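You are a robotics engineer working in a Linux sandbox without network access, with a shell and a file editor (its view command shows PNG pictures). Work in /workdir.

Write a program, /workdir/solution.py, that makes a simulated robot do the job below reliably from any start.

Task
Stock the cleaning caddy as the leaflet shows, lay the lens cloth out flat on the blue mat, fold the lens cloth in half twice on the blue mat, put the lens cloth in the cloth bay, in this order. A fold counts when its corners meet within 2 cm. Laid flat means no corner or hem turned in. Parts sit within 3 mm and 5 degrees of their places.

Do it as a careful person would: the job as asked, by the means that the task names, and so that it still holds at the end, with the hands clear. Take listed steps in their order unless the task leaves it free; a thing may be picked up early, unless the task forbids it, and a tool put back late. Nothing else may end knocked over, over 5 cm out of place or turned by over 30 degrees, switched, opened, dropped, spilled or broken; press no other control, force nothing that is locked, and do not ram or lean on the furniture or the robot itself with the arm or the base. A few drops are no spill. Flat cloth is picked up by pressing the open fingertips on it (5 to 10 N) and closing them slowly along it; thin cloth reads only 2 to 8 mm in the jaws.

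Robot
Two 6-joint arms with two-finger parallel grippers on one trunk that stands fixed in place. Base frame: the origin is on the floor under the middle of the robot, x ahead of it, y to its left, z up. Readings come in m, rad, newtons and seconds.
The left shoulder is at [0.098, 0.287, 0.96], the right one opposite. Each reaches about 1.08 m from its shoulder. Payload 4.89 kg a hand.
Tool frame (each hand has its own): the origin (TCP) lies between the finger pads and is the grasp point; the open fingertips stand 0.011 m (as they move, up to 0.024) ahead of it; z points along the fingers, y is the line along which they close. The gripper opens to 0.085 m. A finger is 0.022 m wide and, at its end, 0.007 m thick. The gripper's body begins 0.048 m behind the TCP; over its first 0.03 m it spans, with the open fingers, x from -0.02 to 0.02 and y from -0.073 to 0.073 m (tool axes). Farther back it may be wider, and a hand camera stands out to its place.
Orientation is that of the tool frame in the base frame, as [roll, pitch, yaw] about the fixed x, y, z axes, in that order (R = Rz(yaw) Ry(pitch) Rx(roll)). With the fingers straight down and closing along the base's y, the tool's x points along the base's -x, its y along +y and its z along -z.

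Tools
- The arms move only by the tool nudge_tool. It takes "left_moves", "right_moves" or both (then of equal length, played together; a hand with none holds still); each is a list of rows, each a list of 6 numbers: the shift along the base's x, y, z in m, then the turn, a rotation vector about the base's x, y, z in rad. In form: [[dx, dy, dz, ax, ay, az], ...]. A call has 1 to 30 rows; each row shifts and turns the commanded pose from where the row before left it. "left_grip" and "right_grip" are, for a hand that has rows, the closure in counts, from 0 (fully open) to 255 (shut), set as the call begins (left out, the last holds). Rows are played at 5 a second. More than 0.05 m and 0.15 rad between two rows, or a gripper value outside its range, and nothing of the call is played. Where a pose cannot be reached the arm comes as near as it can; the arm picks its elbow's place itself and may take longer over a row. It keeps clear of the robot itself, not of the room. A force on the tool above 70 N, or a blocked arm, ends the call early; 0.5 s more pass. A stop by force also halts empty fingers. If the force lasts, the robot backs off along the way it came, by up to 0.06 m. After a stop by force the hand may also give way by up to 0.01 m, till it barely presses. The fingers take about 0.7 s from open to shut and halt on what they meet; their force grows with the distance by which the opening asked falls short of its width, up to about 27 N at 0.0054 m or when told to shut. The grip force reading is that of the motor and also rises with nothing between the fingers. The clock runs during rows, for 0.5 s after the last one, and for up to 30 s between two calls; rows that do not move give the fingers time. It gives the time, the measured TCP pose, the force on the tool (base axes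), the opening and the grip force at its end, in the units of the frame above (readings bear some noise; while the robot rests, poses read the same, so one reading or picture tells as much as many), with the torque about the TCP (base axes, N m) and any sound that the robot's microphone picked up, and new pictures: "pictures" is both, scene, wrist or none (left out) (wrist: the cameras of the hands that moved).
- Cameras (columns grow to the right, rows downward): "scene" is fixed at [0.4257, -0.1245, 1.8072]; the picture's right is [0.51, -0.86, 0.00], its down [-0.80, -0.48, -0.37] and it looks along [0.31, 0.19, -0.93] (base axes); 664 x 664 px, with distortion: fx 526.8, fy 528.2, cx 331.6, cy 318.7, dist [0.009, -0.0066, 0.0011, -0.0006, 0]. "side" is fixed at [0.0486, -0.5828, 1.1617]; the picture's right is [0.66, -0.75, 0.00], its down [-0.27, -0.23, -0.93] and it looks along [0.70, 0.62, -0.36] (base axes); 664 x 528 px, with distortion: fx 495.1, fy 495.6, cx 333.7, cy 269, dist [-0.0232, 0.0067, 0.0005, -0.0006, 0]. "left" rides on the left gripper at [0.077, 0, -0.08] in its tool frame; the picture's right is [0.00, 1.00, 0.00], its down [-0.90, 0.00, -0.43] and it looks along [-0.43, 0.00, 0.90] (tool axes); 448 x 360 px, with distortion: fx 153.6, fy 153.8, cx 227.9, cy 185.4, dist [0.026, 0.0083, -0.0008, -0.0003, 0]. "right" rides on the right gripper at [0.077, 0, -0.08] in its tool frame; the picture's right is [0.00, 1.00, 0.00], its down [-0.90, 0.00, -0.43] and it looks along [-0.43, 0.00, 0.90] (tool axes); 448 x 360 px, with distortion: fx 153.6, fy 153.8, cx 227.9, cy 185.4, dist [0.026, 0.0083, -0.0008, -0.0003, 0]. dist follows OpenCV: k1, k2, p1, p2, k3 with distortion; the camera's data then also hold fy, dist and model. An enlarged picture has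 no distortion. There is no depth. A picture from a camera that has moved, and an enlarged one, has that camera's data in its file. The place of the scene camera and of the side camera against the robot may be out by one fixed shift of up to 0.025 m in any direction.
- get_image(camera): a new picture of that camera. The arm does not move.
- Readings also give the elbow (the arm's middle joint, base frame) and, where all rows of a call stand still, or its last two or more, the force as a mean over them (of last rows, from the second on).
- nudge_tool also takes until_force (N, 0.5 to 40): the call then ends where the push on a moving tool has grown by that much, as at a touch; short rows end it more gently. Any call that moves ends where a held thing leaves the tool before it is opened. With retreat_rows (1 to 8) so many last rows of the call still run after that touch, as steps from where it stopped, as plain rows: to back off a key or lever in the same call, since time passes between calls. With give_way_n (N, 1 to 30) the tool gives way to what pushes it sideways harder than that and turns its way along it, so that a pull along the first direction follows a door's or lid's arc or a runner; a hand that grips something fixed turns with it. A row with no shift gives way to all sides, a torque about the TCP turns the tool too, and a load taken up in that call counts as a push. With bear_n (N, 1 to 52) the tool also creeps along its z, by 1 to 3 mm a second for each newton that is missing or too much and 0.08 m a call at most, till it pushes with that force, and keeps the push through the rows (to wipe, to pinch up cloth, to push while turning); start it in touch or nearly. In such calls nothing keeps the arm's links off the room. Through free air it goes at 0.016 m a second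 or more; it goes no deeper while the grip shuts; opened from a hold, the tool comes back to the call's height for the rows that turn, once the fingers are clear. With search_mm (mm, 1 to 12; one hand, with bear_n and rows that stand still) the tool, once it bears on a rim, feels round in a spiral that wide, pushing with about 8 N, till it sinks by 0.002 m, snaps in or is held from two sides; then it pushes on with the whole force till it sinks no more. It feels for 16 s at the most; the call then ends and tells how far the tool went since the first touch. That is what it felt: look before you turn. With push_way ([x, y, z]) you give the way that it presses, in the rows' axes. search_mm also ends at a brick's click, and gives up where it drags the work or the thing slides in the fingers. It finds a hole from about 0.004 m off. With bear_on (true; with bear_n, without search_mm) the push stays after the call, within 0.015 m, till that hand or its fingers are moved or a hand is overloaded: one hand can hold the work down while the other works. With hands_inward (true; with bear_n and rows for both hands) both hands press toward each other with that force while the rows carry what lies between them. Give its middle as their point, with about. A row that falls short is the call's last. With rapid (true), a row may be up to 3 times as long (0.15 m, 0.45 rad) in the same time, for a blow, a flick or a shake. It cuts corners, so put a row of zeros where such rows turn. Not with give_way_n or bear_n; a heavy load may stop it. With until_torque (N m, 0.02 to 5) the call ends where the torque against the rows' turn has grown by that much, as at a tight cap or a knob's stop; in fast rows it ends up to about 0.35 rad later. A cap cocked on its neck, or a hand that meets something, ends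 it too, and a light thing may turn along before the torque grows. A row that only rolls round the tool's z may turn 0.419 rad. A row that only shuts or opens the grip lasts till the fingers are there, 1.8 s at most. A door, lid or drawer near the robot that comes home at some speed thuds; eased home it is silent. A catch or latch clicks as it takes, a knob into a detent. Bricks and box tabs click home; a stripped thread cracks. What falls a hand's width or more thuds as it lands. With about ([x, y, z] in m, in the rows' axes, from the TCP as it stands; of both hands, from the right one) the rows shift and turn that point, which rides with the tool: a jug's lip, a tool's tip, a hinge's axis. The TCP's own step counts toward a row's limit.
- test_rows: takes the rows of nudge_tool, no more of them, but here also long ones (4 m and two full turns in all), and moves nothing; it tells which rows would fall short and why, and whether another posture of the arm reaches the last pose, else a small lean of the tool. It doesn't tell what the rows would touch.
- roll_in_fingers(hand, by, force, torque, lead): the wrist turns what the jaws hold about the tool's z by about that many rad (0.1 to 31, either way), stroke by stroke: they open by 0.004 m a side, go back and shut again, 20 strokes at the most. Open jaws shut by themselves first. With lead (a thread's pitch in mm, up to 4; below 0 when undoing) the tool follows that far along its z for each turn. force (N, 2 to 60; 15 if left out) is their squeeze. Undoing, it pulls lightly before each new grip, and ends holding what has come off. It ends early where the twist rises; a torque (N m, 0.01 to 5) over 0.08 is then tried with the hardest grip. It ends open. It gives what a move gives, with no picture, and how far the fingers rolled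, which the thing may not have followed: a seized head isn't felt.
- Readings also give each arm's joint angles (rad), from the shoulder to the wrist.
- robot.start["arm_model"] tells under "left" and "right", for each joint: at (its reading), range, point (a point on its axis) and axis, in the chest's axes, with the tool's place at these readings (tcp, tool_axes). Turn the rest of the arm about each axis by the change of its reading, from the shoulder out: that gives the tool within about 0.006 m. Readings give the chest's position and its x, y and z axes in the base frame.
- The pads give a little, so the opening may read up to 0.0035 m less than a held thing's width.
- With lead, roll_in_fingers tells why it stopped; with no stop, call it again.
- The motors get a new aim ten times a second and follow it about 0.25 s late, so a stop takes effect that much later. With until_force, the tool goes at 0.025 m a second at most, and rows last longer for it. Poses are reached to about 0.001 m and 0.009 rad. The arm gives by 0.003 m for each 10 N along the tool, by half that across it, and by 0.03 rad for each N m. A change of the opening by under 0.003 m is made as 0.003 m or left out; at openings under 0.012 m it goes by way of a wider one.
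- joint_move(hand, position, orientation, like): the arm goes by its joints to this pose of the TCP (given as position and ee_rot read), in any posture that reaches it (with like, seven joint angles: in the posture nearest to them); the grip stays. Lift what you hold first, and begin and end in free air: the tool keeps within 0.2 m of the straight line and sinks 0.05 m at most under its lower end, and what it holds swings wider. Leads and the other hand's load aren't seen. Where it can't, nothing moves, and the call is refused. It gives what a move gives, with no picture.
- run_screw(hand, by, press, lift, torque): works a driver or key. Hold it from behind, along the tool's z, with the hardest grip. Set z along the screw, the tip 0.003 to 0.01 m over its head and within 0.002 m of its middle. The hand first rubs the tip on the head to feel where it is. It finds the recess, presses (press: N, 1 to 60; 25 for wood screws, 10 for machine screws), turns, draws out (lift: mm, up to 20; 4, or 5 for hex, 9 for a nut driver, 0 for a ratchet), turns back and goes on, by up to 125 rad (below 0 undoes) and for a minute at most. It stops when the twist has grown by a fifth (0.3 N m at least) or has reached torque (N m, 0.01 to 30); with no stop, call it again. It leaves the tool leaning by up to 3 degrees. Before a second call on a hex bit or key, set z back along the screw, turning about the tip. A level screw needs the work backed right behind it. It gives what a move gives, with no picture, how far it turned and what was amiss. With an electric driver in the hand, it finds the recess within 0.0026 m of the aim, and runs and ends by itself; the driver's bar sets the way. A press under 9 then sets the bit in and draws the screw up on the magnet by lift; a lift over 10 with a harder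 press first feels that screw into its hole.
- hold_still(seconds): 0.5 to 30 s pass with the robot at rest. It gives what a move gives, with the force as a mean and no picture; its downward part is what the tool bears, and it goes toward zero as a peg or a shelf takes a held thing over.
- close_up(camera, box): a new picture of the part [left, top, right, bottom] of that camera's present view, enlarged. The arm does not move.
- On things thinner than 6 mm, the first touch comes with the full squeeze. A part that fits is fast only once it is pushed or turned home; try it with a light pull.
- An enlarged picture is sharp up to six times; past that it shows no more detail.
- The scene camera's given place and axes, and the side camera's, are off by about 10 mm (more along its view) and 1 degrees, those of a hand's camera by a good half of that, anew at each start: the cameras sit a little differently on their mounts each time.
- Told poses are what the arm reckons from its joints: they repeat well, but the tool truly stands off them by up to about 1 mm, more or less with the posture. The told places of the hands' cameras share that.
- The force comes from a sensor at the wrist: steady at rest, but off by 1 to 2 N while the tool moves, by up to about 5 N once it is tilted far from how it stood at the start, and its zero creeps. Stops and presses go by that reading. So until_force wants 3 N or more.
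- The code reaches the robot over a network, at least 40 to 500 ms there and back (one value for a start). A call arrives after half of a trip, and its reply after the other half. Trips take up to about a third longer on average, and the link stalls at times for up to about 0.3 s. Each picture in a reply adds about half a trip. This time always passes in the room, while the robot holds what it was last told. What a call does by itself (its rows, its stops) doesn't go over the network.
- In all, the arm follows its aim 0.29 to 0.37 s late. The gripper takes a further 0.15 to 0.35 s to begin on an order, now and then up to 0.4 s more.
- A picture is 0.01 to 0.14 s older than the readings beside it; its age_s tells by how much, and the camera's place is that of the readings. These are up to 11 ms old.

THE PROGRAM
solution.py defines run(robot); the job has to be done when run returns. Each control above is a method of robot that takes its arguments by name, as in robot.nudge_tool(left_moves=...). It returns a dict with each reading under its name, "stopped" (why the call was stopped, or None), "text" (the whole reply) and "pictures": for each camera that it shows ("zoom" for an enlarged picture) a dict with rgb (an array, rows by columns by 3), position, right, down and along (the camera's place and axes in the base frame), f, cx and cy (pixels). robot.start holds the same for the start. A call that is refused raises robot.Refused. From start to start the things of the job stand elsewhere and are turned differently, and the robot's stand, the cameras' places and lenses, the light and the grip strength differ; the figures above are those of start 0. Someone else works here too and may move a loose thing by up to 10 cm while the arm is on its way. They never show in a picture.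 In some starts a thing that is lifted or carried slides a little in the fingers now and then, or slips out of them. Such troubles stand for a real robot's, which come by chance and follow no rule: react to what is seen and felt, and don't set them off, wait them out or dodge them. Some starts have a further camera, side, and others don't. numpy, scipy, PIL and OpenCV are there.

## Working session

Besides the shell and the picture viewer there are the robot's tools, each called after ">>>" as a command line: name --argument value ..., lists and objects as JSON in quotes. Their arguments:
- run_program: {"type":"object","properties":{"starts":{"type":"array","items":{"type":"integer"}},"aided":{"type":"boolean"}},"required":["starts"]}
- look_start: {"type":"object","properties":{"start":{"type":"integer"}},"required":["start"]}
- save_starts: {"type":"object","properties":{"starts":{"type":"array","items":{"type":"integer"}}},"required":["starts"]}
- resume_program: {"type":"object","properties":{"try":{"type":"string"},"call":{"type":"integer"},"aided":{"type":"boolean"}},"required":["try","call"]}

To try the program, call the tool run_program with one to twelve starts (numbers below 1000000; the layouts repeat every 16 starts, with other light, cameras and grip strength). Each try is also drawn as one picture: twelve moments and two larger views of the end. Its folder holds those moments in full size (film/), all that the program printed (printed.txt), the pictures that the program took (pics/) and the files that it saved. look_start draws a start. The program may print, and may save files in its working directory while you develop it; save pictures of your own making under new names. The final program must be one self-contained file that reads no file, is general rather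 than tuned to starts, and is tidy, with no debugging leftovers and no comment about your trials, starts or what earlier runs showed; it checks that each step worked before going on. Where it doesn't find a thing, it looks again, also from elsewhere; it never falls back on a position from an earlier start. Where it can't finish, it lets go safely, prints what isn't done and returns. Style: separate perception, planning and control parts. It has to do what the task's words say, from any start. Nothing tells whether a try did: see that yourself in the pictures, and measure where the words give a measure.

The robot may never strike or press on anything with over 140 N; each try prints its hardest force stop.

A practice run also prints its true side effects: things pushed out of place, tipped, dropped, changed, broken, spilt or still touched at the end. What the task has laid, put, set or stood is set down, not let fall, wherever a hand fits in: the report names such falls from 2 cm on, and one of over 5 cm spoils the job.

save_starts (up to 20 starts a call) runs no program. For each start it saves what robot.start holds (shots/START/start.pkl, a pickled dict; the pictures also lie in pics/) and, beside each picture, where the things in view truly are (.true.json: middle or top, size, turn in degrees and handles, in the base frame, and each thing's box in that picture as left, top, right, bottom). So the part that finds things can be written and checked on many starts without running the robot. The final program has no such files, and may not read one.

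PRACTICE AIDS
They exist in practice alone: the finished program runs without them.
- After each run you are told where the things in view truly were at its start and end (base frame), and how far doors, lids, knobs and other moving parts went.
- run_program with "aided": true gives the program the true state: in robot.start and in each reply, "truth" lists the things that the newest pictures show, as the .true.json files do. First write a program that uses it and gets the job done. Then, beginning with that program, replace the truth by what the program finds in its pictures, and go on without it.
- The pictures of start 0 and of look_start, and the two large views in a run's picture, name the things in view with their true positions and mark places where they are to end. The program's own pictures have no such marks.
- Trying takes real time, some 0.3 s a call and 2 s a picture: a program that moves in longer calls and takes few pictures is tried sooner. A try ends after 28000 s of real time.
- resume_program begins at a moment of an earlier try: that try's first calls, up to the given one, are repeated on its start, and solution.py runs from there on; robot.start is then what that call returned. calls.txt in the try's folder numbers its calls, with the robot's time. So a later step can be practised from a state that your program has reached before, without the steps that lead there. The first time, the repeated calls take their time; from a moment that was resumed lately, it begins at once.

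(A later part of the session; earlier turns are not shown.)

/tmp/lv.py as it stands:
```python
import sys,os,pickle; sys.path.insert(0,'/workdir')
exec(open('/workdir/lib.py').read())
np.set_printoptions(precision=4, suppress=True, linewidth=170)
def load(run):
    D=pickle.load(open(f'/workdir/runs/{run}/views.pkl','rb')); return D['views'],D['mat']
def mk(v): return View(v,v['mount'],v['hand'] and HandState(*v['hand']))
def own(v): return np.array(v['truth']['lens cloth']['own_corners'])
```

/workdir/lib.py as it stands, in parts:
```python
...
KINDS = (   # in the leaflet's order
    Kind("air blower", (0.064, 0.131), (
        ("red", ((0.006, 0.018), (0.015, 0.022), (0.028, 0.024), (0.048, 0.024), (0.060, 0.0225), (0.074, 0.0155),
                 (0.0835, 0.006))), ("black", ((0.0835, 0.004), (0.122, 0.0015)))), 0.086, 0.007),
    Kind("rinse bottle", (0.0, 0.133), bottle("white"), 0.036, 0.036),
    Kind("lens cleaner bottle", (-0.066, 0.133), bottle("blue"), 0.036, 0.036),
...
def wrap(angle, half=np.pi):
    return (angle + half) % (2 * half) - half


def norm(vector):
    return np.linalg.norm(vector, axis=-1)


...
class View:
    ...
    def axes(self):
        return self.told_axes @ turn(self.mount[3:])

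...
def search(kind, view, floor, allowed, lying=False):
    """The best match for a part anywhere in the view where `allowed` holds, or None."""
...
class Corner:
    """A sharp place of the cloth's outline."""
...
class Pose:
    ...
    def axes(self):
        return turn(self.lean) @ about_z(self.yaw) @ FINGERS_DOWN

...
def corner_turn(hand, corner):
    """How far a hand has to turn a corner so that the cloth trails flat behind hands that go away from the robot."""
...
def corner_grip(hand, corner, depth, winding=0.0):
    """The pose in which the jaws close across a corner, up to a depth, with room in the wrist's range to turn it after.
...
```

```bash
cd /workdir && cat > /tmp/lv2.py <<'E'
exec(open('/tmp/lv.py').read())
def load2(run):
    V=[]; f=open(f'/workdir/runs/{run}/views2.pkl','rb')
    while True:
        try: v=pickle.load(f)
        except Exception: break
        v['rgb']=cv2.imdecode(v.pop('jpg'),1); V.append(v)
    return V
E
cat > /tmp/a5.py <<'E'
exec(open('/tmp/lv2.py').read())
V=load2('053_start214'); ims=[]
for v in V:
    if v['call']>=97 and v['call']<=160 and (v['camera']!='scene' or not np.any(v['dist'])):
        im=cv2.resize(v['rgb'],(270,230))[:,:,::-1].copy(); cv2.putText(im,'%d %s'%(v['call'],v['camera']),(3,15),0,0.5,(0,0,255),1); ims.append(im)
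while len(ims)%7: ims.append(ims[0]*0)
cv2.imwrite('/workdir/v/b.png',np.vstack([np.hstack(ims[i:i+7]) for i in range(0,len(ims),7)]))
E
python3 /tmp/a5.py; cat src/f_parts.py | sed -n 1,249p
```

```text
# ---------------------------------------------------------------- perception: the parts

SURE = 0.45     # the least score of a true match


@dataclass
class Part:
    kind: Kind
    foot: np.ndarray
    axes: np.ndarray = field(default_factory=lambda: np.eye(3))
    score: float = 0.0

    def ring(self, height, radius, count=32):
        if self.kind.length:
            corners = rectangle(0, 0, (2 * radius, self.kind.length), height)
            points = np.vstack([np.linspace(a, b, count // 4, False) for a, b in zip(corners, np.roll(corners, -1, axis=0))])
        else:
            points = circle(0, 0, radius, height, count)
        return self.foot + points @ self.axes.T

    def pieces(self):
        return [(colour, np.vstack([self.ring(*ring) for ring in rings])) for colour, rings in self.kind.pieces]

    def skin(self, step):
        """Points on the part's side and top, and the outward direction at each."""
        profile = np.array([ring for _, rings in self.kind.pieces for ring in rings] + [(self.kind.height, 0.001)])
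        lengths = np.r_[0, np.cumsum(norm(np.diff(profile, axis=0)))]
        marks = np.arange(0, lengths[-1], step)
        points = np.array([self.ring(*ring, 48) for ring in zip(*(np.interp(marks, lengths, c) for c in profile.T))])
        normals = np.cross(np.roll(points, -1, axis=1) - np.roll(points, 1, axis=1), np.gradient(points, axis=0))
        return points.reshape(-1, 3), unit(normals).reshape(-1, 3)

    @property
    def middle(self):
        return self.foot + self.axes[:, 2] * self.kind.height / 2

    @property
    def bottom(self):
        return min(points[:, 2].min() for _, points in self.pieces())

    @property
    def upright(self):
        return self.axes[2, 2] > 0.9

    def distance(self, points):
        """How far points lie outside the part."""
        x, y, z = np.moveaxis((points - self.foot) @ self.axes, -1, 0)
        gaps = []
        for _, rings in self.kind.pieces:
            radius = max(radius for _, radius in rings)
            aside = np.maximum(abs(x) - radius, abs(y) - self.kind.length / 2) if self.kind.length else np.hypot(x, y) - radius
            beyond = np.maximum(rings[0][0] - z, z - rings[-1][0])
            gaps.append(np.where((aside > 0) & (beyond > 0), np.hypot(aside, beyond), np.maximum(aside, beyond)))
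        return np.min(gaps, axis=0)

    def in_frame(self, pose):
        """The part in the tool frame of a hand in this pose."""
        return Part(self.kind, (self.foot - pose.position) @ pose.axes, pose.axes.T @ self.axes)

    def carried(self, pose):
        """The part, given in the tool frame, with the hand in this pose."""
        return Part(self.kind, pose.position + pose.axes @ self.foot, pose.axes @ self.axes)

    def moved(self, twist, middle=None):
        """The part after a shift and a turn about a point, or about its foot."""
        middle = self.foot if middle is None else middle
        return Part(self.kind, middle + twist[:3] + turn(twist[3:]) @ (self.foot - middle), turn(twist[3:]) @ self.axes)


def drawing(part, view):
    """The part's pieces as the view sees them, farthest first: colour, outline in space, outline in the picture."""
    pieces = part.pieces()
    if (view.place - part.foot) @ part.axes[:, 2] < 0:
        pieces.reverse()
    drawn = []
    for colour, points in pieces:
        pixels = view.pixel(points).astype(np.float32)
        hull = cv2.convexHull(pixels, returnPoints=False)[:, 0]
        drawn.append((colour, points[hull], pixels[hull]))
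    return drawn


def covered(pixels, hull, margin=0.3):
    sides = np.roll(hull, -1, axis=0) - hull
    ways = pixels[:, None] - hull
    return np.all(sides[:, 0] * ways[..., 1] - sides[:, 1] * ways[..., 0] > -margin * norm(sides), axis=1)


def visible_outline(part, view):
    """Points and directions of the edges between the part's colours and round it."""
    drawn, points, directions = drawing(part, view), [], []
    for k, (colour, outline, hull) in enumerate(drawn):
        spots, ways = spread_along(outline, hull, 0.003 * view.scale(part.foot))
        pixels = view.pixel(spots)
        free = np.ones(len(spots), bool)
        for j, (other, _, other_hull) in enumerate(drawn):
            if j > k or (j < k and other == colour):
                free &= ~covered(pixels, other_hull, 0.3 if j > k else -0.5)
        points.append(spots[free])
        directions.append(ways[free])
    return np.vstack(points), np.vstack(directions)


def spread_along(outline, pixels, step):
    """Points of a closed outline that lie `step` pixels apart in the picture, and its direction there."""
    lengths = np.r_[0, np.cumsum(norm(np.roll(pixels, -1, axis=0) - pixels))]
    marks = np.arange(step / 2, lengths[-1], step)
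    side = np.searchsorted(lengths, marks) - 1
    ways = np.roll(outline, -1, axis=0)[side] - outline[side]
    return outline[side] + ways * ((marks - lengths[side]) / np.diff(lengths)[side])[:, None], unit(ways)


def paint(part, view):
    """Pixels spread over the part, and the colour that each should have."""
    drawn = drawing(part, view)
    corners = np.vstack([hull for _, _, hull in drawn])
    step = 0.0025 * view.scale(part.foot)
    low, high = corners.min(axis=0), corners.max(axis=0)
    pixels = np.stack(np.meshgrid(*(np.arange(a, b, step) for a, b in zip(low, high))), axis=-1).reshape(-1, 2)
    colours = np.full(len(pixels), "", object)
    for colour, _, hull in drawn:
        colours[covered(pixels, hull)] = colour
    keep = colours != ""
    return pixels[keep], colours[keep]


def match_colours(part, view, reach):
    """The part at the place within reach where the picture has its colours best, with that as its score."""
    pixels, colours = paint(part, view)
    middle = part.foot + part.axes[:, 2] * part.kind.height * 0.7
    steps = np.linspace(-reach, reach, 2 * int(np.ceil(reach / 0.0035)) + 1)
    shifts = np.stack(np.meshgrid(steps, steps, [0.0]), axis=-1).reshape(-1, 3)
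    offsets = view.pixel(middle + shifts) - view.pixel(middle)
    scores, total = np.zeros(len(shifts)), 1e-9
    for colour in set(colours):
        own = pixels[colours == colour]
        weight = np.sqrt(len(own))
        own = own[::len(own) // 50 + 1] + offsets[:, None]
        scores += weight * (view.sample(own, view.likeness(colour)) * view.shows(own)).mean(axis=1)
        total += weight
    best = scores.argmax()
    return Part(part.kind, part.foot + shifts[best], part.axes, scores[best] / total)


def locate(guess, view, reach):
    """The part near a guess, by its colours and then its edges; the score is high only where both fit."""
    part = match_colours(guess, view, reach) if reach > 0.005 else guess
    turns = part.kind.length or not part.upright
    motions = np.eye(6)[[0, 1, 5] if turns else [0, 1]]
    for share in (1.0, 0.3):
        twist, support = align(view, *visible_outline(part, view), part.foot, motions,
                               share * np.array([0.006, 0.006, 0.15])[:len(motions)])
        part = part.moved(twist)
    part.score = support * match_colours(part, view, 0.0).score
    return part


def colour_spots(view, colour, width, count):
    """The pixels round which a colour stands out most in patches of about that width."""
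    likeness = cv2.resize(view.likeness(colour), None, fx=0.5, fy=0.5, interpolation=cv2.INTER_AREA)
    spots = cv2.GaussianBlur(likeness, (0, 0), width / 8) - cv2.GaussianBlur(likeness, (0, 0), width / 3)
    peaks = np.argwhere((spots == cv2.dilate(spots, np.ones((int(width / 2) | 1,) * 2))) & (spots > 0.06))
    return peaks[np.argsort(-spots[tuple(peaks.T)])[:count], ::-1] * 2 + 0.5


def attitudes(kind, lying):
    """The turns in which a part can rest, each with the height of its foot's middle over the floor."""
    if not lying:
        return [(about_z(yaw), 0.0) for yaw in (np.arange(12) * np.pi / 12 if kind.length else [0.0])]
    on_side = turn([0, np.pi / 2, 0])
    rests = [(on_side, kind.radius)] + [(on_side @ about_z(np.pi / 2), kind.length / 2)] * bool(kind.length)
    return [(about_z(yaw) @ axes, lift) for axes, lift in rests for yaw in np.arange(24) * np.pi / 12]


def search(kind, view, floor, allowed, lying=False):
    """The best match for a part anywhere in the view where `allowed` holds, or None."""
    width = 0.03 * view.scale(view.on_plane(view.size / 2, floor))
    marks = {colour: (rings[0][0] + rings[-1][0]) / 2 if lying else rings[-1][0] - 0.004
             for colour, rings in kind.pieces if colour not in ("metal", "glass")}
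    rough = []
    for colour, height in marks.items():
        spots = [spot for spot in colour_spots(view, colour, width, 20)
                 if allowed(view.on_plane(spot, floor + (kind.radius if lying else height)))]
        for spot in spots[:8 // len(marks) + 2]:
            guesses = [Part(kind, view.on_plane(spot, floor + lift + height * axes[2, 2]) - height * axes[:, 2], axes)
                       for axes, lift in attitudes(kind, lying)]
            rough += sorted((match_colours(guess, view, 0.025) for guess in guesses), key=worst_last)[:1 + 2 * lying]
            if colour == "white" and not lying:
                rough.append(match_colours(guesses[0], view, 0.0))
    found = [locate(part, view, 0.005) for part in sorted(rough, key=worst_last)[:10 + 6 * lying] if part.score > 0.4]
    return min((part for part in found if allowed(part.middle)), key=worst_last, default=None)


def worst_last(match):
    return -match.score


def clear_of_fingers(points, view):
    """Which points a hand's camera sees past its fingers."""
    points, eye = ((place - view.hand.position) @ view.hand.axes for place in (points, view.place))
    _, y, z = (eye + (points - eye) * ((eye[0] - FINGER / 2) / (eye[0] - points[:, :1]))).T
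    return (points[:, 0] > FINGER / 2) | (z > TIP + 0.002) | (abs(y) < view.hand.opening / 2 - 0.001)


def slippage(part, before, after):
    """How a part has moved in the fingers between two views of its hand.

    `part` is as it stood in the first view. Gives it in the tool frame; the score tells how well its place is known.
    """
    points, normals = part.skin(0.0012)
    points = points[(np.sum(normals * unit(before.place - points), axis=1) > 0.3) & clear_of_fingers(points, before)
                    & before.shows(before.pixel(points))]
    points = points[::len(points) // 700 + 1]
    outline = visible_outline(part, before)[0]
    outline = outline[clear_of_fingers(outline, before) & before.shows(before.pixel(outline))]
    closing, along = before.hand.axes[:, 1], part.axes[:, 2]
    motions = np.array([np.r_[np.cross(closing, along), 0, 0, 0], np.r_[along, 0, 0, 0], np.r_[0, 0, 0, closing]])
    carry = after.hand.axes @ before.hand.axes.T

    def pattern(view, pixels, blur):
        values = view.sample(pixels, view.detail(blur, 0.004 * view.scale(view.hand.position)))
        values = values - values.mean(axis=-2, keepdims=True)
        return values / np.sqrt(np.sum(values ** 2 + 0.02 ** 2, axis=(-2, -1), keepdims=True))

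    def scores(amounts, blur):
        twists = amounts @ motions
        turns = carry @ turn(twists[:, 3:])
        on_skin, on_outline = (after.pixel((spots - before.hand.position) @ turns.transpose(0, 2, 1)
                                           + (after.hand.position + twists[:, :3] @ carry.T)[:, None])
                               for spots in (points, outline))
        alike = np.sum(pattern(after, on_skin, blur) * pattern(before, before.pixel(points), blur), axis=(1, 2))
        return (alike + after.sample(on_outline, after.steepness(blur)).mean(axis=1)) / 2 - 4 * abs(amounts[:, 0])

    def grid(*ranges):
        return np.array(list(product(*ranges)))

    rough = grid(np.arange(-3, 4) * 0.002, np.arange(-14, 2) * 0.002, np.arange(-8, 9) * 0.06)
    guesses = np.vstack([rough[np.argsort(-scores(rough, 4.0))[:8]], np.zeros(3)])
    for share, blur in ((0.5, 2.5), (0.5, 2.5), (0.25, 1.5), (0.25, 1.5), (0.12, 1.5)):
        nearby = guesses[:, None] + share * grid(*[range(-2, 3)] * 3) * [0.002, 0.002, 0.06]
        merits = scores(nearby.reshape(-1, 3), blur).reshape(len(guesses), -1)
        guesses = nearby[np.arange(len(guesses)), merits.argmax(axis=1)]
    best, merit = guesses[merits.max(axis=1).argmax()], merits.max()
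    if merit < scores(grid([-0.0004, 0, 0.0004], [-0.001, 0, 0.001], [-0.01, 0, 0.01]), 1.5).max() + 0.06:
        best = np.zeros(3)
    return replace(part.moved(best @ motions, before.hand.position).in_frame(before.hand), score=merit)
```

View /workdir/v/b.png

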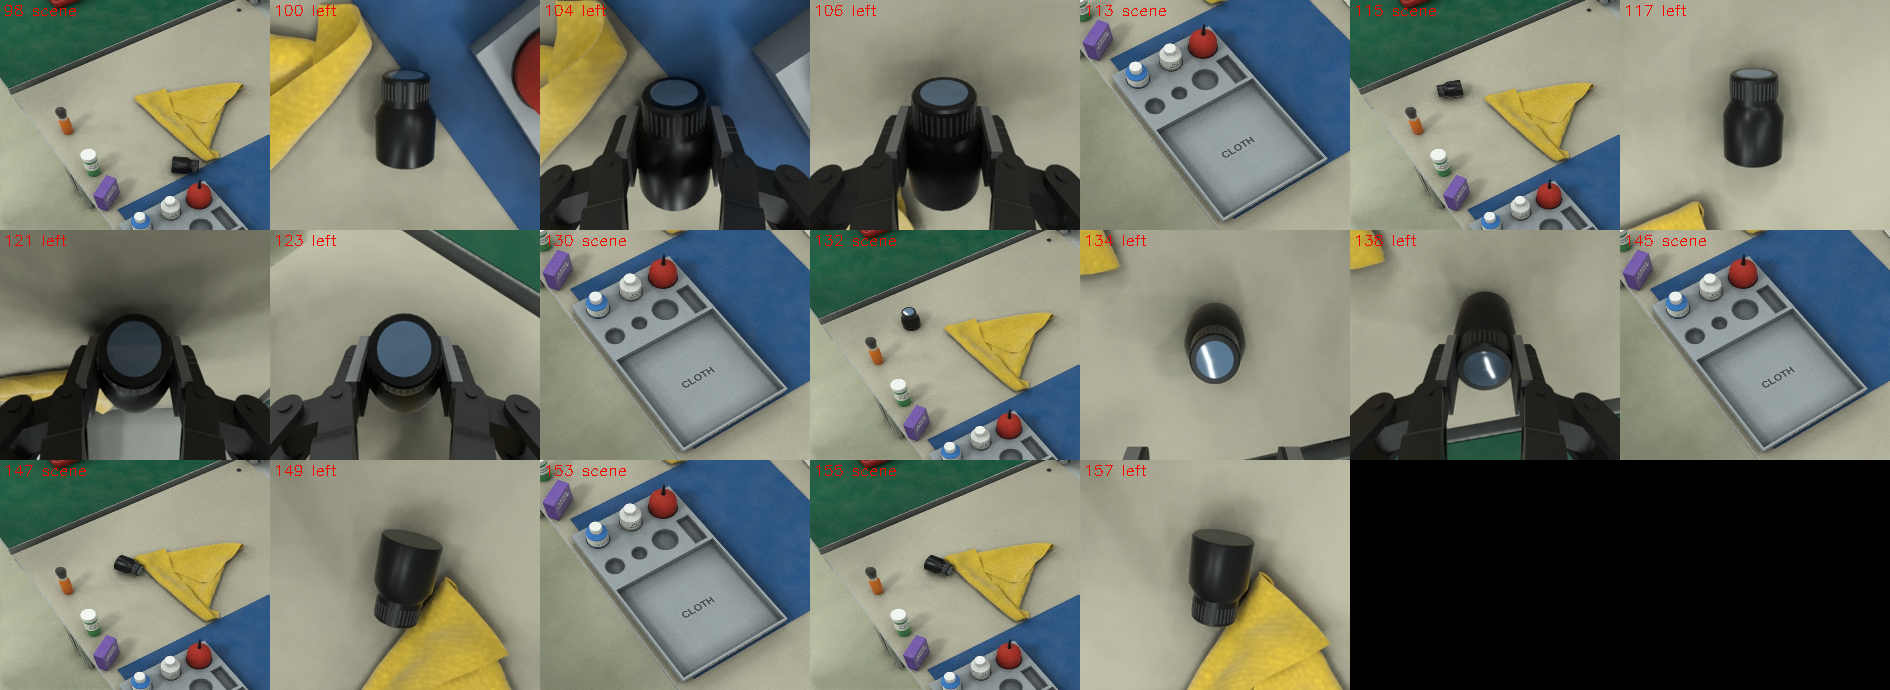

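```bash
cd /workdir && python3 - <<'E'
import re
for s,a,b in ((213,182,195),(216,170,191),(222,198,219),(223,178,199),(220,190,207),(212,172,185),(212,189,207),(215,219,229),(219,198,208),(217,197,230)):
    T={int(l.split()[0]):float(l.split()[1]) for l in open(f'runs/053_start{s}/calls.txt') if l[0].isdigit()}
    print(s,' '.join('%.1f'%(T[k]-T[k-1]) for k in range(a+1,b+1)))
E
for d in runs/048_start41 runs/049_start57 runs/050_start73 runs/051_start89 runs/052_start201; do echo $d; grep -m3 "PINCH\|r1" $d/log.txt | cut -c1-200; done; grep -h "GAP f1" runs/05[0-2]*/log.txt | sort | uniq | head -40
cat > /tmp/a6.py <<'E'
exec(open('/tmp/lv2.py').read())
V=load2('053_start214'); kind=[k for k in KINDS if k.name=='loupe'][0]
for v in V:
    if v['call'] in (147,149,155,157):
        p=search(kind,mk(v),0.7398,lambda s:abs(s[0]-0.8)<0.1 and abs(s[1]-0.44)<0.1,True); print(v['call'],p and (p.middle,p.axes[:,2],p.score))
E
time python3 /tmp/a6.py
```

```text
213 1.5 1.6 1.5 5.9 5.9 1.7 1.4 5.9 1.9 1.3 3.3 0.3 0.4
216 1.2 1.4 1.3 5.8 2.2 1.6 1.1 1.6 5.8 1.3 1.2 1.5 5.8 1.7 1.2 5.7 5.9 1.1 4.1 0.1 0.1
222 1.3 1.4 1.4 5.8 5.8 1.6 1.2 2.4 1.6 1.6 1.2 1.3 1.5 1.5 1.2 5.8 5.8 1.2 3.2 0.2 0.3
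223 1.4 1.4 1.5 5.8 5.8 1.7 1.2 2.1 2.6 1.7 1.2 5.8 5.9 1.6 1.2 1.9 2.0 1.2 3.4 0.2 0.3
220 1.2 1.3 1.4 5.7 1.7 1.5 1.1 1.6 5.7 1.5 1.1 1.5 1.5 1.2 3.2 0.1 0.2
212 1.5 1.4 1.5 2.4 1.7 1.7 1.2 5.9 5.9 1.2 3.5 0.2 0.4
212 2.5 1.5 1.7 5.8 1.7 1.7 1.2 5.9 2.0 1.7 1.3 1.5 2.2 1.7 1.3 1.4 5.9 1.3
215 1.5 1.4 1.6 5.8 2.5 1.6 1.2 5.8 5.8 1.2
219 2.0 1.5 1.7 6.1 2.5 1.7 1.3 5.9 6.0 1.2
217 1.7 1.7 1.6 6.1 2.1 1.9 1.4 6.2 6.0 1.8 1.5 2.0 1.8 1.9 1.4 2.5 2.0 1.9 1.4 6.1 6.1 1.8 1.5 6.0 6.1 1.8 1.5 6.1 6.1 2.0 3.6 0.5 0.8
runs/048_start41
PINCH [0.0024] Al[ 8 11  6]
PINCH [0.0] Br[ -8 -10 -17]
PINCH [0.0027] Al[-12  19   5]
runs/049_start57
PINCH [0.0023] Al[ 10  12 -10]
PINCH [0.0013] Br[-2  0  5]
[121 207] r1 spread 0.925 open 0.98 chords [0.294 0.287 0.298 0.289] size [0.294 0.316] flat True
runs/050_start73
PINCH [0.0028] Al[23 -3 -9]
PINCH [0.0028] Cl[  6 -17  19]
PINCH [0.0036] Al[-4 -8  6]
runs/051_start89
PINCH [0.0024] Al[ 5  8 -9]
PINCH [0.0] Br[-11 -12 -22]
PINCH [0.0] Br[-10 -13 -21]
runs/052_start201
   PINCH True [0.0045] Al[28 12 -7]
   PINCH True [0.0025] Cl[  3 -15  19]
   PINCH False [0.0355]
GAP f1   D-A (  0  -5   5) C-B (  5  17  -3)
GAP f1   D-A (  0  24 -13) C-B ( -1  -5  -4)
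GAP f1   D-A (  1   1   1) C-B ( -6  -4  12)
GAP f1   D-A (  1   3   1) C-B ( -9 -10   6)
GAP f1   D-A (  1  -5   4) C-B (  2   7   4)
GAP f1   D-A (  3   4   7) C-B (  1   2   2)
GAP f1   D-A (  4   1   8) C-B (  1   4   1)
GAP f1   D-A (  4  -1   5) C-B ( -4   5   2)
GAP f1   D-A (  4  -5   3) C-B (  4   5   3)
GAP f1   D-A (  5  -5   0) C-B ( -1   7  -2)
GAP f1   D-A (  6   1   4) C-B (  0   4   0)
GAP f1   D-A (  6  18 -13) C-B (  0  -6  -7)
GAP f1   D-A (  6  24  -1) C-B (  2  -4  -3)
GAP f1   D-A (  8  -2   3) C-B ( -1  -3  10)
GAP f1   D-A (  9   7   2) C-B (  3   3  15)
GAP f1   D-A (  9  -2  14) C-B (  1   7 -11)
GAP f1   D-A ( -1  -2   2) C-B (  1  -6   0)
GAP f1   D-A ( -1  -3   4) C-B (  0   5   5)
GAP f1   D-A ( -2   0   3) C-B ( -2  -9  -1)
GAP f1   D-A ( -8  15   4) C-B ( -2 -15  -6)
GAP f1   D-A (-290  -1   0) C-B (-293   7 -16)
GAP f1   D-A (-295  -4  43) C-B (-286   3  49)
GAP f1   D-A (-299   7  10) C-B (-282   5   5)
GAP f1   D-A (288 -23  12) C-B (294 -41  -2)
147 (array([0.7934, 0.4453, 0.7608]), array([-0.6454,  0.7639,  0.    ]), np.float64(0.580498194618442))
149 (array([0.7953, 0.4434, 0.7608]), array([ 0.5123, -0.8588,  0.    ]), np.float64(0.7504988945441146))
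155 (array([0.7923, 0.444 , 0.7608]), array([-0.5853,  0.8108,  0.    ]), np.float64(0.6097083248440742))
157 (array([0.7954, 0.4429, 0.7608]), array([ 0.486 , -0.8739,  0.    ]), np.float64(0.7466917234525456))
real	0m1.374s
user	0m1.464s
sys	0m0.088s
```

```bash
cd /workdir && head -40 runs/051_start89/log.txt | cut -c1-170; head -16 runs/050_start73/log.txt | cut -c1-170;  head -22 runs/049_start57/log.txt | cut -c1-170; cat src/m_arm.py | sed -n 1,100p; cat > /tmp/a7.py <<'E'
exec(open('/tmp/lv2.py').read())
for P,i in (((0.892,0.3516,0.754),-140),((0.9208,0.3963,0.7557),-128),((0.944,0.351,0.755),-141),((0.894,0.451,0.755),-141),((0.944,0.301,0.755),-141)):
    c=Corner(np.array(P),np.radians(i),1.7,1.2,-1); w=corner_turn('left',c); p=corner_grip('left',c,0.019,w); print(P,'wind %.2f'%w,'yaw %.2f skew %.2f'%(p.yaw,wrap(p.yaw-c.inward,np.pi/2)),'lean',p.lean,norm(p.lean),p.tip-c.point,p.axes[:,2])
V=load2('053_start217'); ims=[cv2.resize(v['rgb'],(450,380))[:,:,::-1] for v in V if v['call'] in (189,195,197,230)]
cv2.imwrite('/workdir/v/b.png',np.hstack(ims))
E
python3 /tmp/a7.py
```

```text
VARIANT {'sm': {'depth': 0.055, 'stroke': 0.06, 'open': 0.025, 'force': 8, 'stages': (0.042,), 'pull': 3}, 'again': 1, 'let': (0.015, 0.045), 'fu': 'vp'}
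edge -0.22049999999999992
[48 75] first caddy 0.98 [ 0.832  -0.3368  1.3755] top 0.7722 err [0.  0.2] -0.2 None
lifted [ 0.7  0.3 -6.1] [0.14, -0.03, -0.02] [91.0, 57]
dragged [ 0.9  0.1 -6. ] [-0.2, 0.18, -0.01] 0.0229 [104.1, 59]
[66 113] after drag caddy 0.98 [ 0.7783 -0.4537 -1.5866] top 0.7715 err [0.3 0.3] 0.1 [ 0.7783 -0.4543 -1.5707]
[69 116] x spread 0.319 open 0.35 chords [0.036 0.232 0.249 0.234] size [0.226 0.25 ] flat False
[73 124] corners
     [0.9697 0.1838 0.7399] in -158 ang 100 notch 1.59 side 1 [-0.0669 -0.038 ] B [-1.3 -0.2 -3.1]
     [0.9213 0.3988 0.755 ] in -127 ang 103 notch 1.10 side -1 [-0.1338 -0.0458] A [-1.7  0.8 -1. ]
     [0.8496 0.3921 0.7579] in -20 ang 74 notch 0.21 side 1 [0.0022 0.0148] A 
[77 128] corners
     [0.9213 0.3986 0.7559] in -126 ang 109 notch 1.28 side -1 [-0.079  -0.0568] A [-1.7  0.6 -0.1]
   squeeze left 0.0030 [0.9167 0.3916 0.7529] 0.0004
   squeeze left 0.0042 [0.916  0.3911 0.7508] 0.0024
PINCH [0.0024] Al[ 5  8 -9]
[91 160] corners
     [0.8663 0.1584 0.7443] in 27 ang 91 notch 0.85 side -1 [ 0.0485 -0.03  ] B [ 4.3  4.4 -9.7]
     [0.8927 0.1498 0.7443] in 108 ang 113 notch 0.09 side 1 [-0.0171 -0.0116] B 
     [1.0572 0.3714 0.7443] in -173 ang 88 notch 0.32 side -1 [-0.016   0.0842] C 
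     [0.7559 0.3363 0.7443] in -50 ang 111 notch 1.02 side -1 [0.0149 0.0089] A 
[95 169] corners
     [0.862  0.1559 0.7537] in 24 ang 90 notch 0.95 side -1 [ 0.0525 -0.0322] B [ 1.   1.9 -0.3]
     [0.8882 0.1454 0.7537] in 108 ang 106 notch 0.14 side 1 [-0.0145 -0.0095] B 
   [102 185] stopped: stopped in row 2 (right hand): the held thing left the tool; the commanded pose is now the measured 
PINCH [0.0] Br[-11 -12 -22]
[109 197] corners
     [0.8651 0.1515 0.7443] in 34 ang 76 notch 0.77 side -1 [ 0.0386 -0.0254] B [1.1 0.5 3.3]
     [0.8926 0.1515 0.7443] in 123 ang 127 notch 0.29 side 1 [-0.0284 -0.0176] B 
     [1.057  0.3729 0.7443] in -167 ang 89 notch 0.34 side -1 [-0.0173  0.0856] C 
     [0.7557 0.3352 0.7443] in -52 ang 107 notch 1.04 side -1 [0.0397 0.0187] A 
[113 205] corners
     [0.8651 0.1516 0.7439] in 32 ang 82 notch 0.78 side -1 [ 0.0511 -0.0218] B [1.1 0.6 2.9]
   [120 218] stopped: stopped in row 2 (right hand): the held thing left the tool; the commanded pose is now the measured 
PINCH [0.0] Br[-10 -13 -21]
[135 254] x spread 0.362 open 0.4 chords [0.137 0.282 0.276 0.119] size [0.2   0.302] flat False
PINCH [0.002] Al[-4 16  0]
[147 282] x spread 0.415 open 0.44 chords [0.18  0.263 0.277 0.128] size [0.157 0.383] flat False
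tail [ 0.683  -0.1299  0.7443] 0.3621265959840538
PINCH [0.0024] Cr[ -1 -24   3]
VARIANT {'rec': 1}
edge -0.21949999999999992
[48 74] first caddy 0.98 [ 0.8325 -0.3376  1.3749] top 0.7727 err [0.5 0.4] -0.2 None
lifted [-0.4  0.4 -5.9] [0.13, -0.15, -0.04] [87.5, 57]
   [58 95] stopped: stopped in row 27 (right hand): the held thing left the tool; the commanded pose is now the measured
dragged [-0.4  0.2 -0.1] [-0.04, -0.07, -0.01] 0.0 [94.8, 58]
[65 104] after drag caddy 0.99 [ 0.8197 -0.3423 -1.3329] top 0.7727 err [ 0.7 -0.3] -0.4 [ 0.7787 -0.4549 -1.5712]
lifted [ 0.3  0.  -5.9] [-0.2, 0.06, -0.03] [115.6, 71]
dragged [ 0.2  0.2 -6.3] [-0.19, 0.09, 0.02] 0.0227 [121.7, 72]
[79 131] after drag caddy 0.98 [ 0.7792 -0.455  -1.574 ] top 0.7719 err [ 0.2 -0. ] -0.2 [ 0.7787 -0.4549 -1.5712]
[82 133] x spread 0.314 open 0.35 chords [0.039 0.232 0.248 0.23 ] size [0.225 0.249] flat False
PINCH [0.0028] Al[23 -3 -9]
[95 165] x spread 0.398 open 0.43 chords [0.096 0.259 0.284 0.156] size [0.179 0.302] flat False
tail [ 0.7965 -0.0874  0.7446] 0.31601171256172905
PINCH [0.0028] Cl[  6 -17  19]
[110 202] x spread 0.346 open 0.39 chords [0.161 0.267 0.272 0.104] size [0.16 0.34] flat False
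   [14 17] stopped: stopped in row 5 (left hand): the force on the tool passed its limit at 70 N (the readings are from 
VARIANT {'kt': 0.15, 'rel3': 0.05}
edge -0.22049999999999992
[48 63] first caddy 0.97 [ 0.833  -0.3377  1.3774] top 0.7713 err [1.  0.3] -0.1 None
lifted [-0.3  0.  -6.7] [0.18, -0.13, 0.0] [74.1, 57]
dragged [ 0.2  0.8 -6.4] [-0.31, 0.1, 0.01] 0.0229 [87.5, 59]
[66 96] after drag caddy 0.98 [ 0.78   -0.4549 -1.5532] top 0.7712 err [1.  0.1] 0.0 [ 0.7793 -0.4551 -1.5686]
[69 97] x spread 0.316 open 0.35 chords [0.04  0.231 0.25  0.227] size [0.226 0.249] flat False
[73 104] corners
     [0.9694 0.1842 0.7431] in -158 ang 104 notch 1.45 side 1 [-0.0675 -0.0374] B [-1.6  0.2  0.1]
     [0.9211 0.3976 0.7569] in -128 ang 102 notch 1.13 side -1 [-0.1341 -0.0472] A [-1.9  0.6  0.9]
     [0.8499 0.3912 0.7598] in -20 ang 69 notch 0.27 side 1 [0.002  0.0136] A 
[77 106] corners
     [0.9214 0.398  0.7553] in -126 ang 112 notch 1.18 side -1 [-0.0821 -0.0581] A [-1.6  1.  -0.7]
   squeeze left 0.0030 [0.9165 0.3915 0.7536] 0.0
   squeeze left 0.0042 [0.9159 0.3906 0.7517] 0.0004
   squeeze left 0.0054 [0.915  0.3892 0.7505] 0.0023
PINCH [0.0023] Al[ 10  12 -10]
[95 149] corners
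     [0.7499 0.3041 0.7444] in 16 ang 109 notch 0.40 side 1 [-0.0145  0.1227] A 
     [0.8612 0.1567 0.7444] in 29 ang 94 notch 0.88 side -1 [ 0.043  -0.0235] B [  4.2   4.7 -11.6]
     [0.8855 0.1494 0.7444] in 117 ang 98 notch 0.13 side 1 [-0.0117 -0.0093] B 

# ---------------------------------------------------------------- planning: poses and reach

FINGERS_DOWN = np.diag([-1.0, 1.0, -1.0])


@dataclass
class Pose:
    """A hand's pose: fingers down, turned by yaw (0: closing along y, camera toward the robot), then leant."""
    position: np.ndarray
    yaw: float
    lean: np.ndarray = field(default_factory=lambda: np.zeros(3))

    @property
    def axes(self):
        return turn(self.lean) @ about_z(self.yaw) @ FINGERS_DOWN

    @property
    def tip(self):
        return self.position + TIP * self.axes[:, 2]

    def shifted(self, shift):
        return Pose(self.position + shift, self.yaw, self.lean)

    def raised(self, height):
        return self.shifted(UP * height)

    def toward(self, other, share):
        return Pose(self.position + share * (other.position - self.position),
                    self.yaw + share * (other.yaw - self.yaw), self.lean + share * (other.lean - self.lean))


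def leaning(direction, angle):
    """The lean that tips the hand's body toward a direction."""
    return np.cross(UP, unit(direction)) * angle


def arm_root(hand):
    return np.array([0.06, 0.42 * SIDE[hand], 0.96])


def arm_bearing(hand, point):
    """The direction of the arm's plane when its wrist stands over the point."""
    way = (np.asarray(point)[:2] - arm_root(hand)[:2])
    return bearing(way) + SIDE[hand] * np.arcsin(min(1.0, 0.134 / norm(way)))


def usable_yaw(hand, point, yaw):
    """The same turn of the hand, counted from the middle of the wrist's range."""
    middle = arm_bearing(hand, point)
    return middle + wrap(yaw - middle)


def wrist_joints(hand, pose):
    """The forearm's end, the two wrist joints after it, and the direction of the arm's plane."""
    fingers = pose.axes[:, 2]
    second = pose.position - 0.242 * fingers
    plane = heading(arm_bearing(hand, second))
    across = np.cross(UP, plane)
    first = second - 0.1 * unit(np.cross(fingers, across))
    return first + 0.134 * SIDE[hand] * across, first, second, plane


def stretch(hand, pose):
    """How far the arm is stretched in a pose: 1 with a straight elbow."""
    return norm(wrist_joints(hand, pose)[0] - arm_root(hand)) / (UPPER_ARM + FOREARM)


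def arm_balls(hand, pose):
    """Middles and radii of balls that fill the arm from the elbow to the fingers."""
    end, first, second, plane = wrist_joints(hand, pose)
    way = end - arm_root(hand)
    length = norm(way)
    along = min(UPPER_ARM, (UPPER_ARM ** 2 - FOREARM ** 2 + length ** 2) / (2 * length))
    elbow = arm_root(hand) + unit(way) * along + np.cross(unit(way), np.cross(UP, plane)) * np.sqrt(UPPER_ARM ** 2 - along ** 2)
    x, y, z = pose.axes.T
    links = ((elbow, end, 0.05), (end, first + 0.1 * (first - end), 0.05), (first, second + 0.2 * (second - first), 0.05),
             (second, pose.position - 0.1 * z, 0.045), (pose.position - 0.07 * z - 0.05 * y, pose.position - 0.07 * z + 0.05 * y, 0.025),
             (pose.position - 0.08 * z, pose.position - 0.08 * z + 0.08 * x, 0.03))
    return np.vstack([np.linspace(a, b, 6) for a, b, _ in links]), np.repeat([radius for _, _, radius in links], 6)


def arms_apart(poses):
    """The gap between the two arms in these poses."""
    (left, left_radii), (right, right_radii) = (arm_balls(hand, poses[hand]) for hand in HANDS)
    return (norm(left[:, None] - right) - left_radii[:, None] - right_radii).min()


def order_of_going(starts, goals):
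    """Which hands go at a time, so that the arms keep clear of each other on the way to their goals."""
    def merit(order):
        poses, gaps = dict(starts), [0.01]
        for hands in order:
            gaps += [arms_apart({**poses, **{hand: starts[hand].toward(goals[hand], share) for hand in hands}})
                     for share in np.linspace(0.05, 0.95, 19)]
            poses.update({hand: goals[hand] for hand in hands})
        return min(gaps) - 0.001 * len(order)

    singly = [(hand,) for hand in goals]
    return max(([tuple(goals)], singly, singly[::-1]), key=merit)
(0.892, 0.3516, 0.754) wind 0.09 yaw -2.44 skew 0.00 lean [0. 0. 0.] 0.0 [-0.0061 -0.0051  0.    ] [ 0.  0. -1.]
(0.9208, 0.3963, 0.7557) wind -0.12 yaw -2.23 skew 0.00 lean [0. 0. 0.] 0.0 [-0.0049 -0.0063  0.    ] [ 0.  0. -1.]
(0.944, 0.351, 0.755) wind 0.10 yaw -2.46 skew 0.00 lean [0. 0. 0.] 0.0 [-0.0062 -0.005   0.    ] [ 0.  0. -1.]
(0.894, 0.451, 0.755) wind 0.10 yaw -2.46 skew 0.00 lean [0. 0. 0.] 0.0 [-0.0062 -0.005   0.    ] [ 0.  0. -1.]
(0.944, 0.301, 0.755) wind 0.10 yaw -2.46 skew 0.00 lean [0. 0. 0.] 0.0 [-0.0062 -0.005   0.    ] [ 0.  0. -1.]
```

View /workdir/v/b.png

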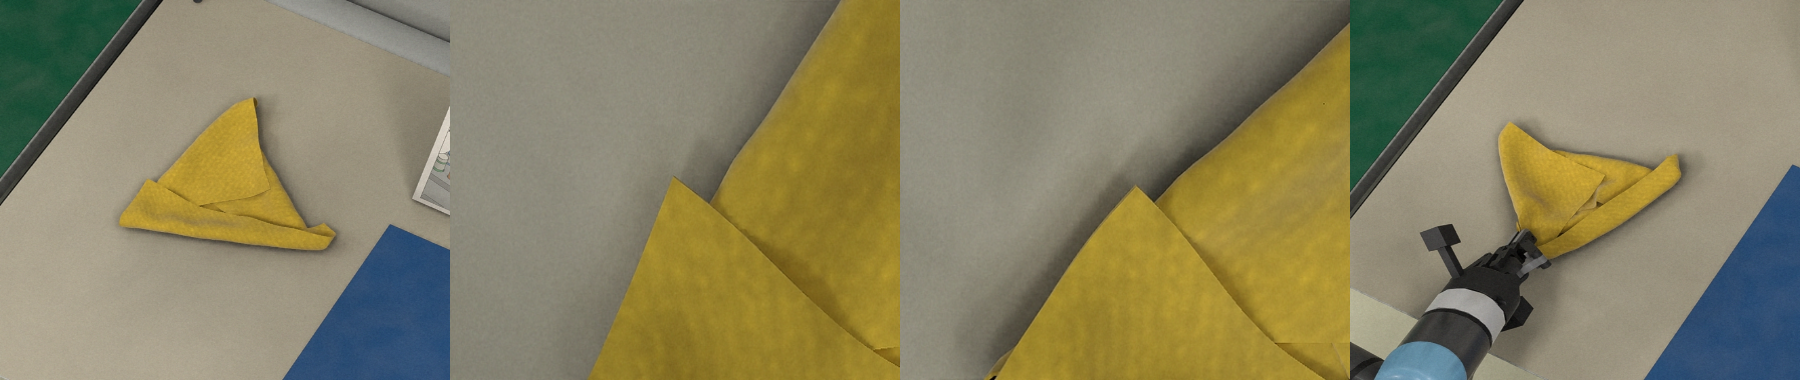

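```bash
cd /workdir; ls runs/051_start80 | head -30 | tr '\n' ' '; grep -n "0.028" src_c17/u_cloth.py | head; for d in runs/05[0-2]_*; do echo -n "$d "; grep -h -m1 "VARIANT" $d/log.txt | cut -c1-150 | tr '\n' ' '; grep -h "GAP f1" $d/log.txt | head -1; echo; done | grep GAP; ls -t src_* -d
```

```text
calls.txt film film.png log.txt pics printed.txt solution.py t12f2.png t13f2.png t15f2.png t1x.png t2r1.png t3r1.png t4r1.png t5f1.png t7f2.png t8f2.png t9f2.png views.pkl w10k1.png w11rel.png w14relv.png w16relp.png w6f2o.png 263:        if not pinch_tip(bench, "left", tip, 0.028, 0.045):
runs/050_start68 VARIANT {'rel': 'dbeca'} GAP f1   D-A ( -1  -3   4) C-B (  0   5   5)
runs/050_start69 VARIANT {'rel': 'ebfgc'} GAP f1   D-A (  5  -5   0) C-B ( -1   7  -2)
runs/050_start70 VARIANT {'rel': 'fcbha'} GAP f1   D-A (  4   1   8) C-B (  1   4   1)
runs/050_start71 VARIANT {'rel': 'gbhcd'} GAP f1   D-A (  8  -2   3) C-B ( -1  -3  10)
runs/050_start74 VARIANT {'rec': 1, 'rd': 0.017} GAP f1   D-A (288 -23  12) C-B (294 -41  -2)
runs/051_start79 VARIANT {'sm': {'depth': 0.05, 'stroke': 0.012, 'open': 0.02, 'force': 9, 'stages': (0.038, 0.055), 'pull': 5}, 'let': (0.035, 0.085), 'fu': 'pv'} GAP f1   D-A (  4  -1   5) C-B ( -4   5   2)
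runs/051_start80 VARIANT {'sm': {'depth': 0.045, 'stroke': 0.02, 'open': 0.0, 'force': 4, 'stages': (), 'pull': 4}, 'let': (0.007, 0.038), 'fu': 'vp'} GAP f1   D-A (  9   7   2) C-B (  3   3  15)
runs/051_start83 VARIANT {'sm': {'depth': 0.05, 'stroke': 0.012, 'open': 0.02, 'force': 9, 'stages': (0.038, 0.055), 'pull': 5}, 'let': (0.05, 0.06), 'fu': 'vp'} GAP f1   D-A ( -8  15   4) C-B ( -2 -15  -6)
runs/051_start84 VARIANT {'sm': {'depth': 0.045, 'stroke': 0.02, 'open': 0.0, 'force': 4, 'stages': (), 'pull': 4}, 'let': (0.022, 0.085), 'fu': 'pv'} GAP f1   D-A (  0  -5   5) C-B (  5  17  -3)
runs/051_start85 VARIANT {'sm': {'depth': 0.055, 'stroke': 0.06, 'open': 0.025, 'force': 8, 'stages': (0.042,), 'pull': 3}, 'let': (0.007, 0.038), 'fu': 'pv'} GAP f1   D-A (  9  -2  14) C-B (  1   7 -11)
runs/051_start87 VARIANT {'sm': {'depth': 0.05, 'stroke': 0.012, 'open': 0.02, 'force': 9, 'stages': (0.038, 0.055), 'pull': 5}, 'again': 1, 'let': (0.035, 0.05), 'fu' GAP f1   D-A (-290  -1   0) C-B (-293   7 -16)
runs/051_start88 VARIANT {'sm': {'depth': 0.045, 'stroke': 0.02, 'open': 0.0, 'force': 4, 'stages': (), 'pull': 4}, 'again': 1, 'let': (0.05, 0.085), 'fu': 'vp'} GAP f1   D-A (  6  18 -13) C-B (  0  -6  -7)
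runs/052_start192 GAP f1   D-A (  0  24 -13) C-B ( -1  -5  -4)
runs/052_start193 GAP f1   D-A (  1  -5   4) C-B (  2   7   4)
runs/052_start194 GAP f1   D-A (  3   4   7) C-B (  1   2   2)
runs/052_start195 GAP f1   D-A (  6   1   4) C-B (  0   4   0)
runs/052_start197 GAP f1   D-A (  4  -5   3) C-B (  4   5   3)
runs/052_start201 GAP f1   D-A (-299   7  10) C-B (-282   5   5)
src_c18
src_c17
src_c16
src_c15
src_c14
src_c13
src_c12
src_c11
```

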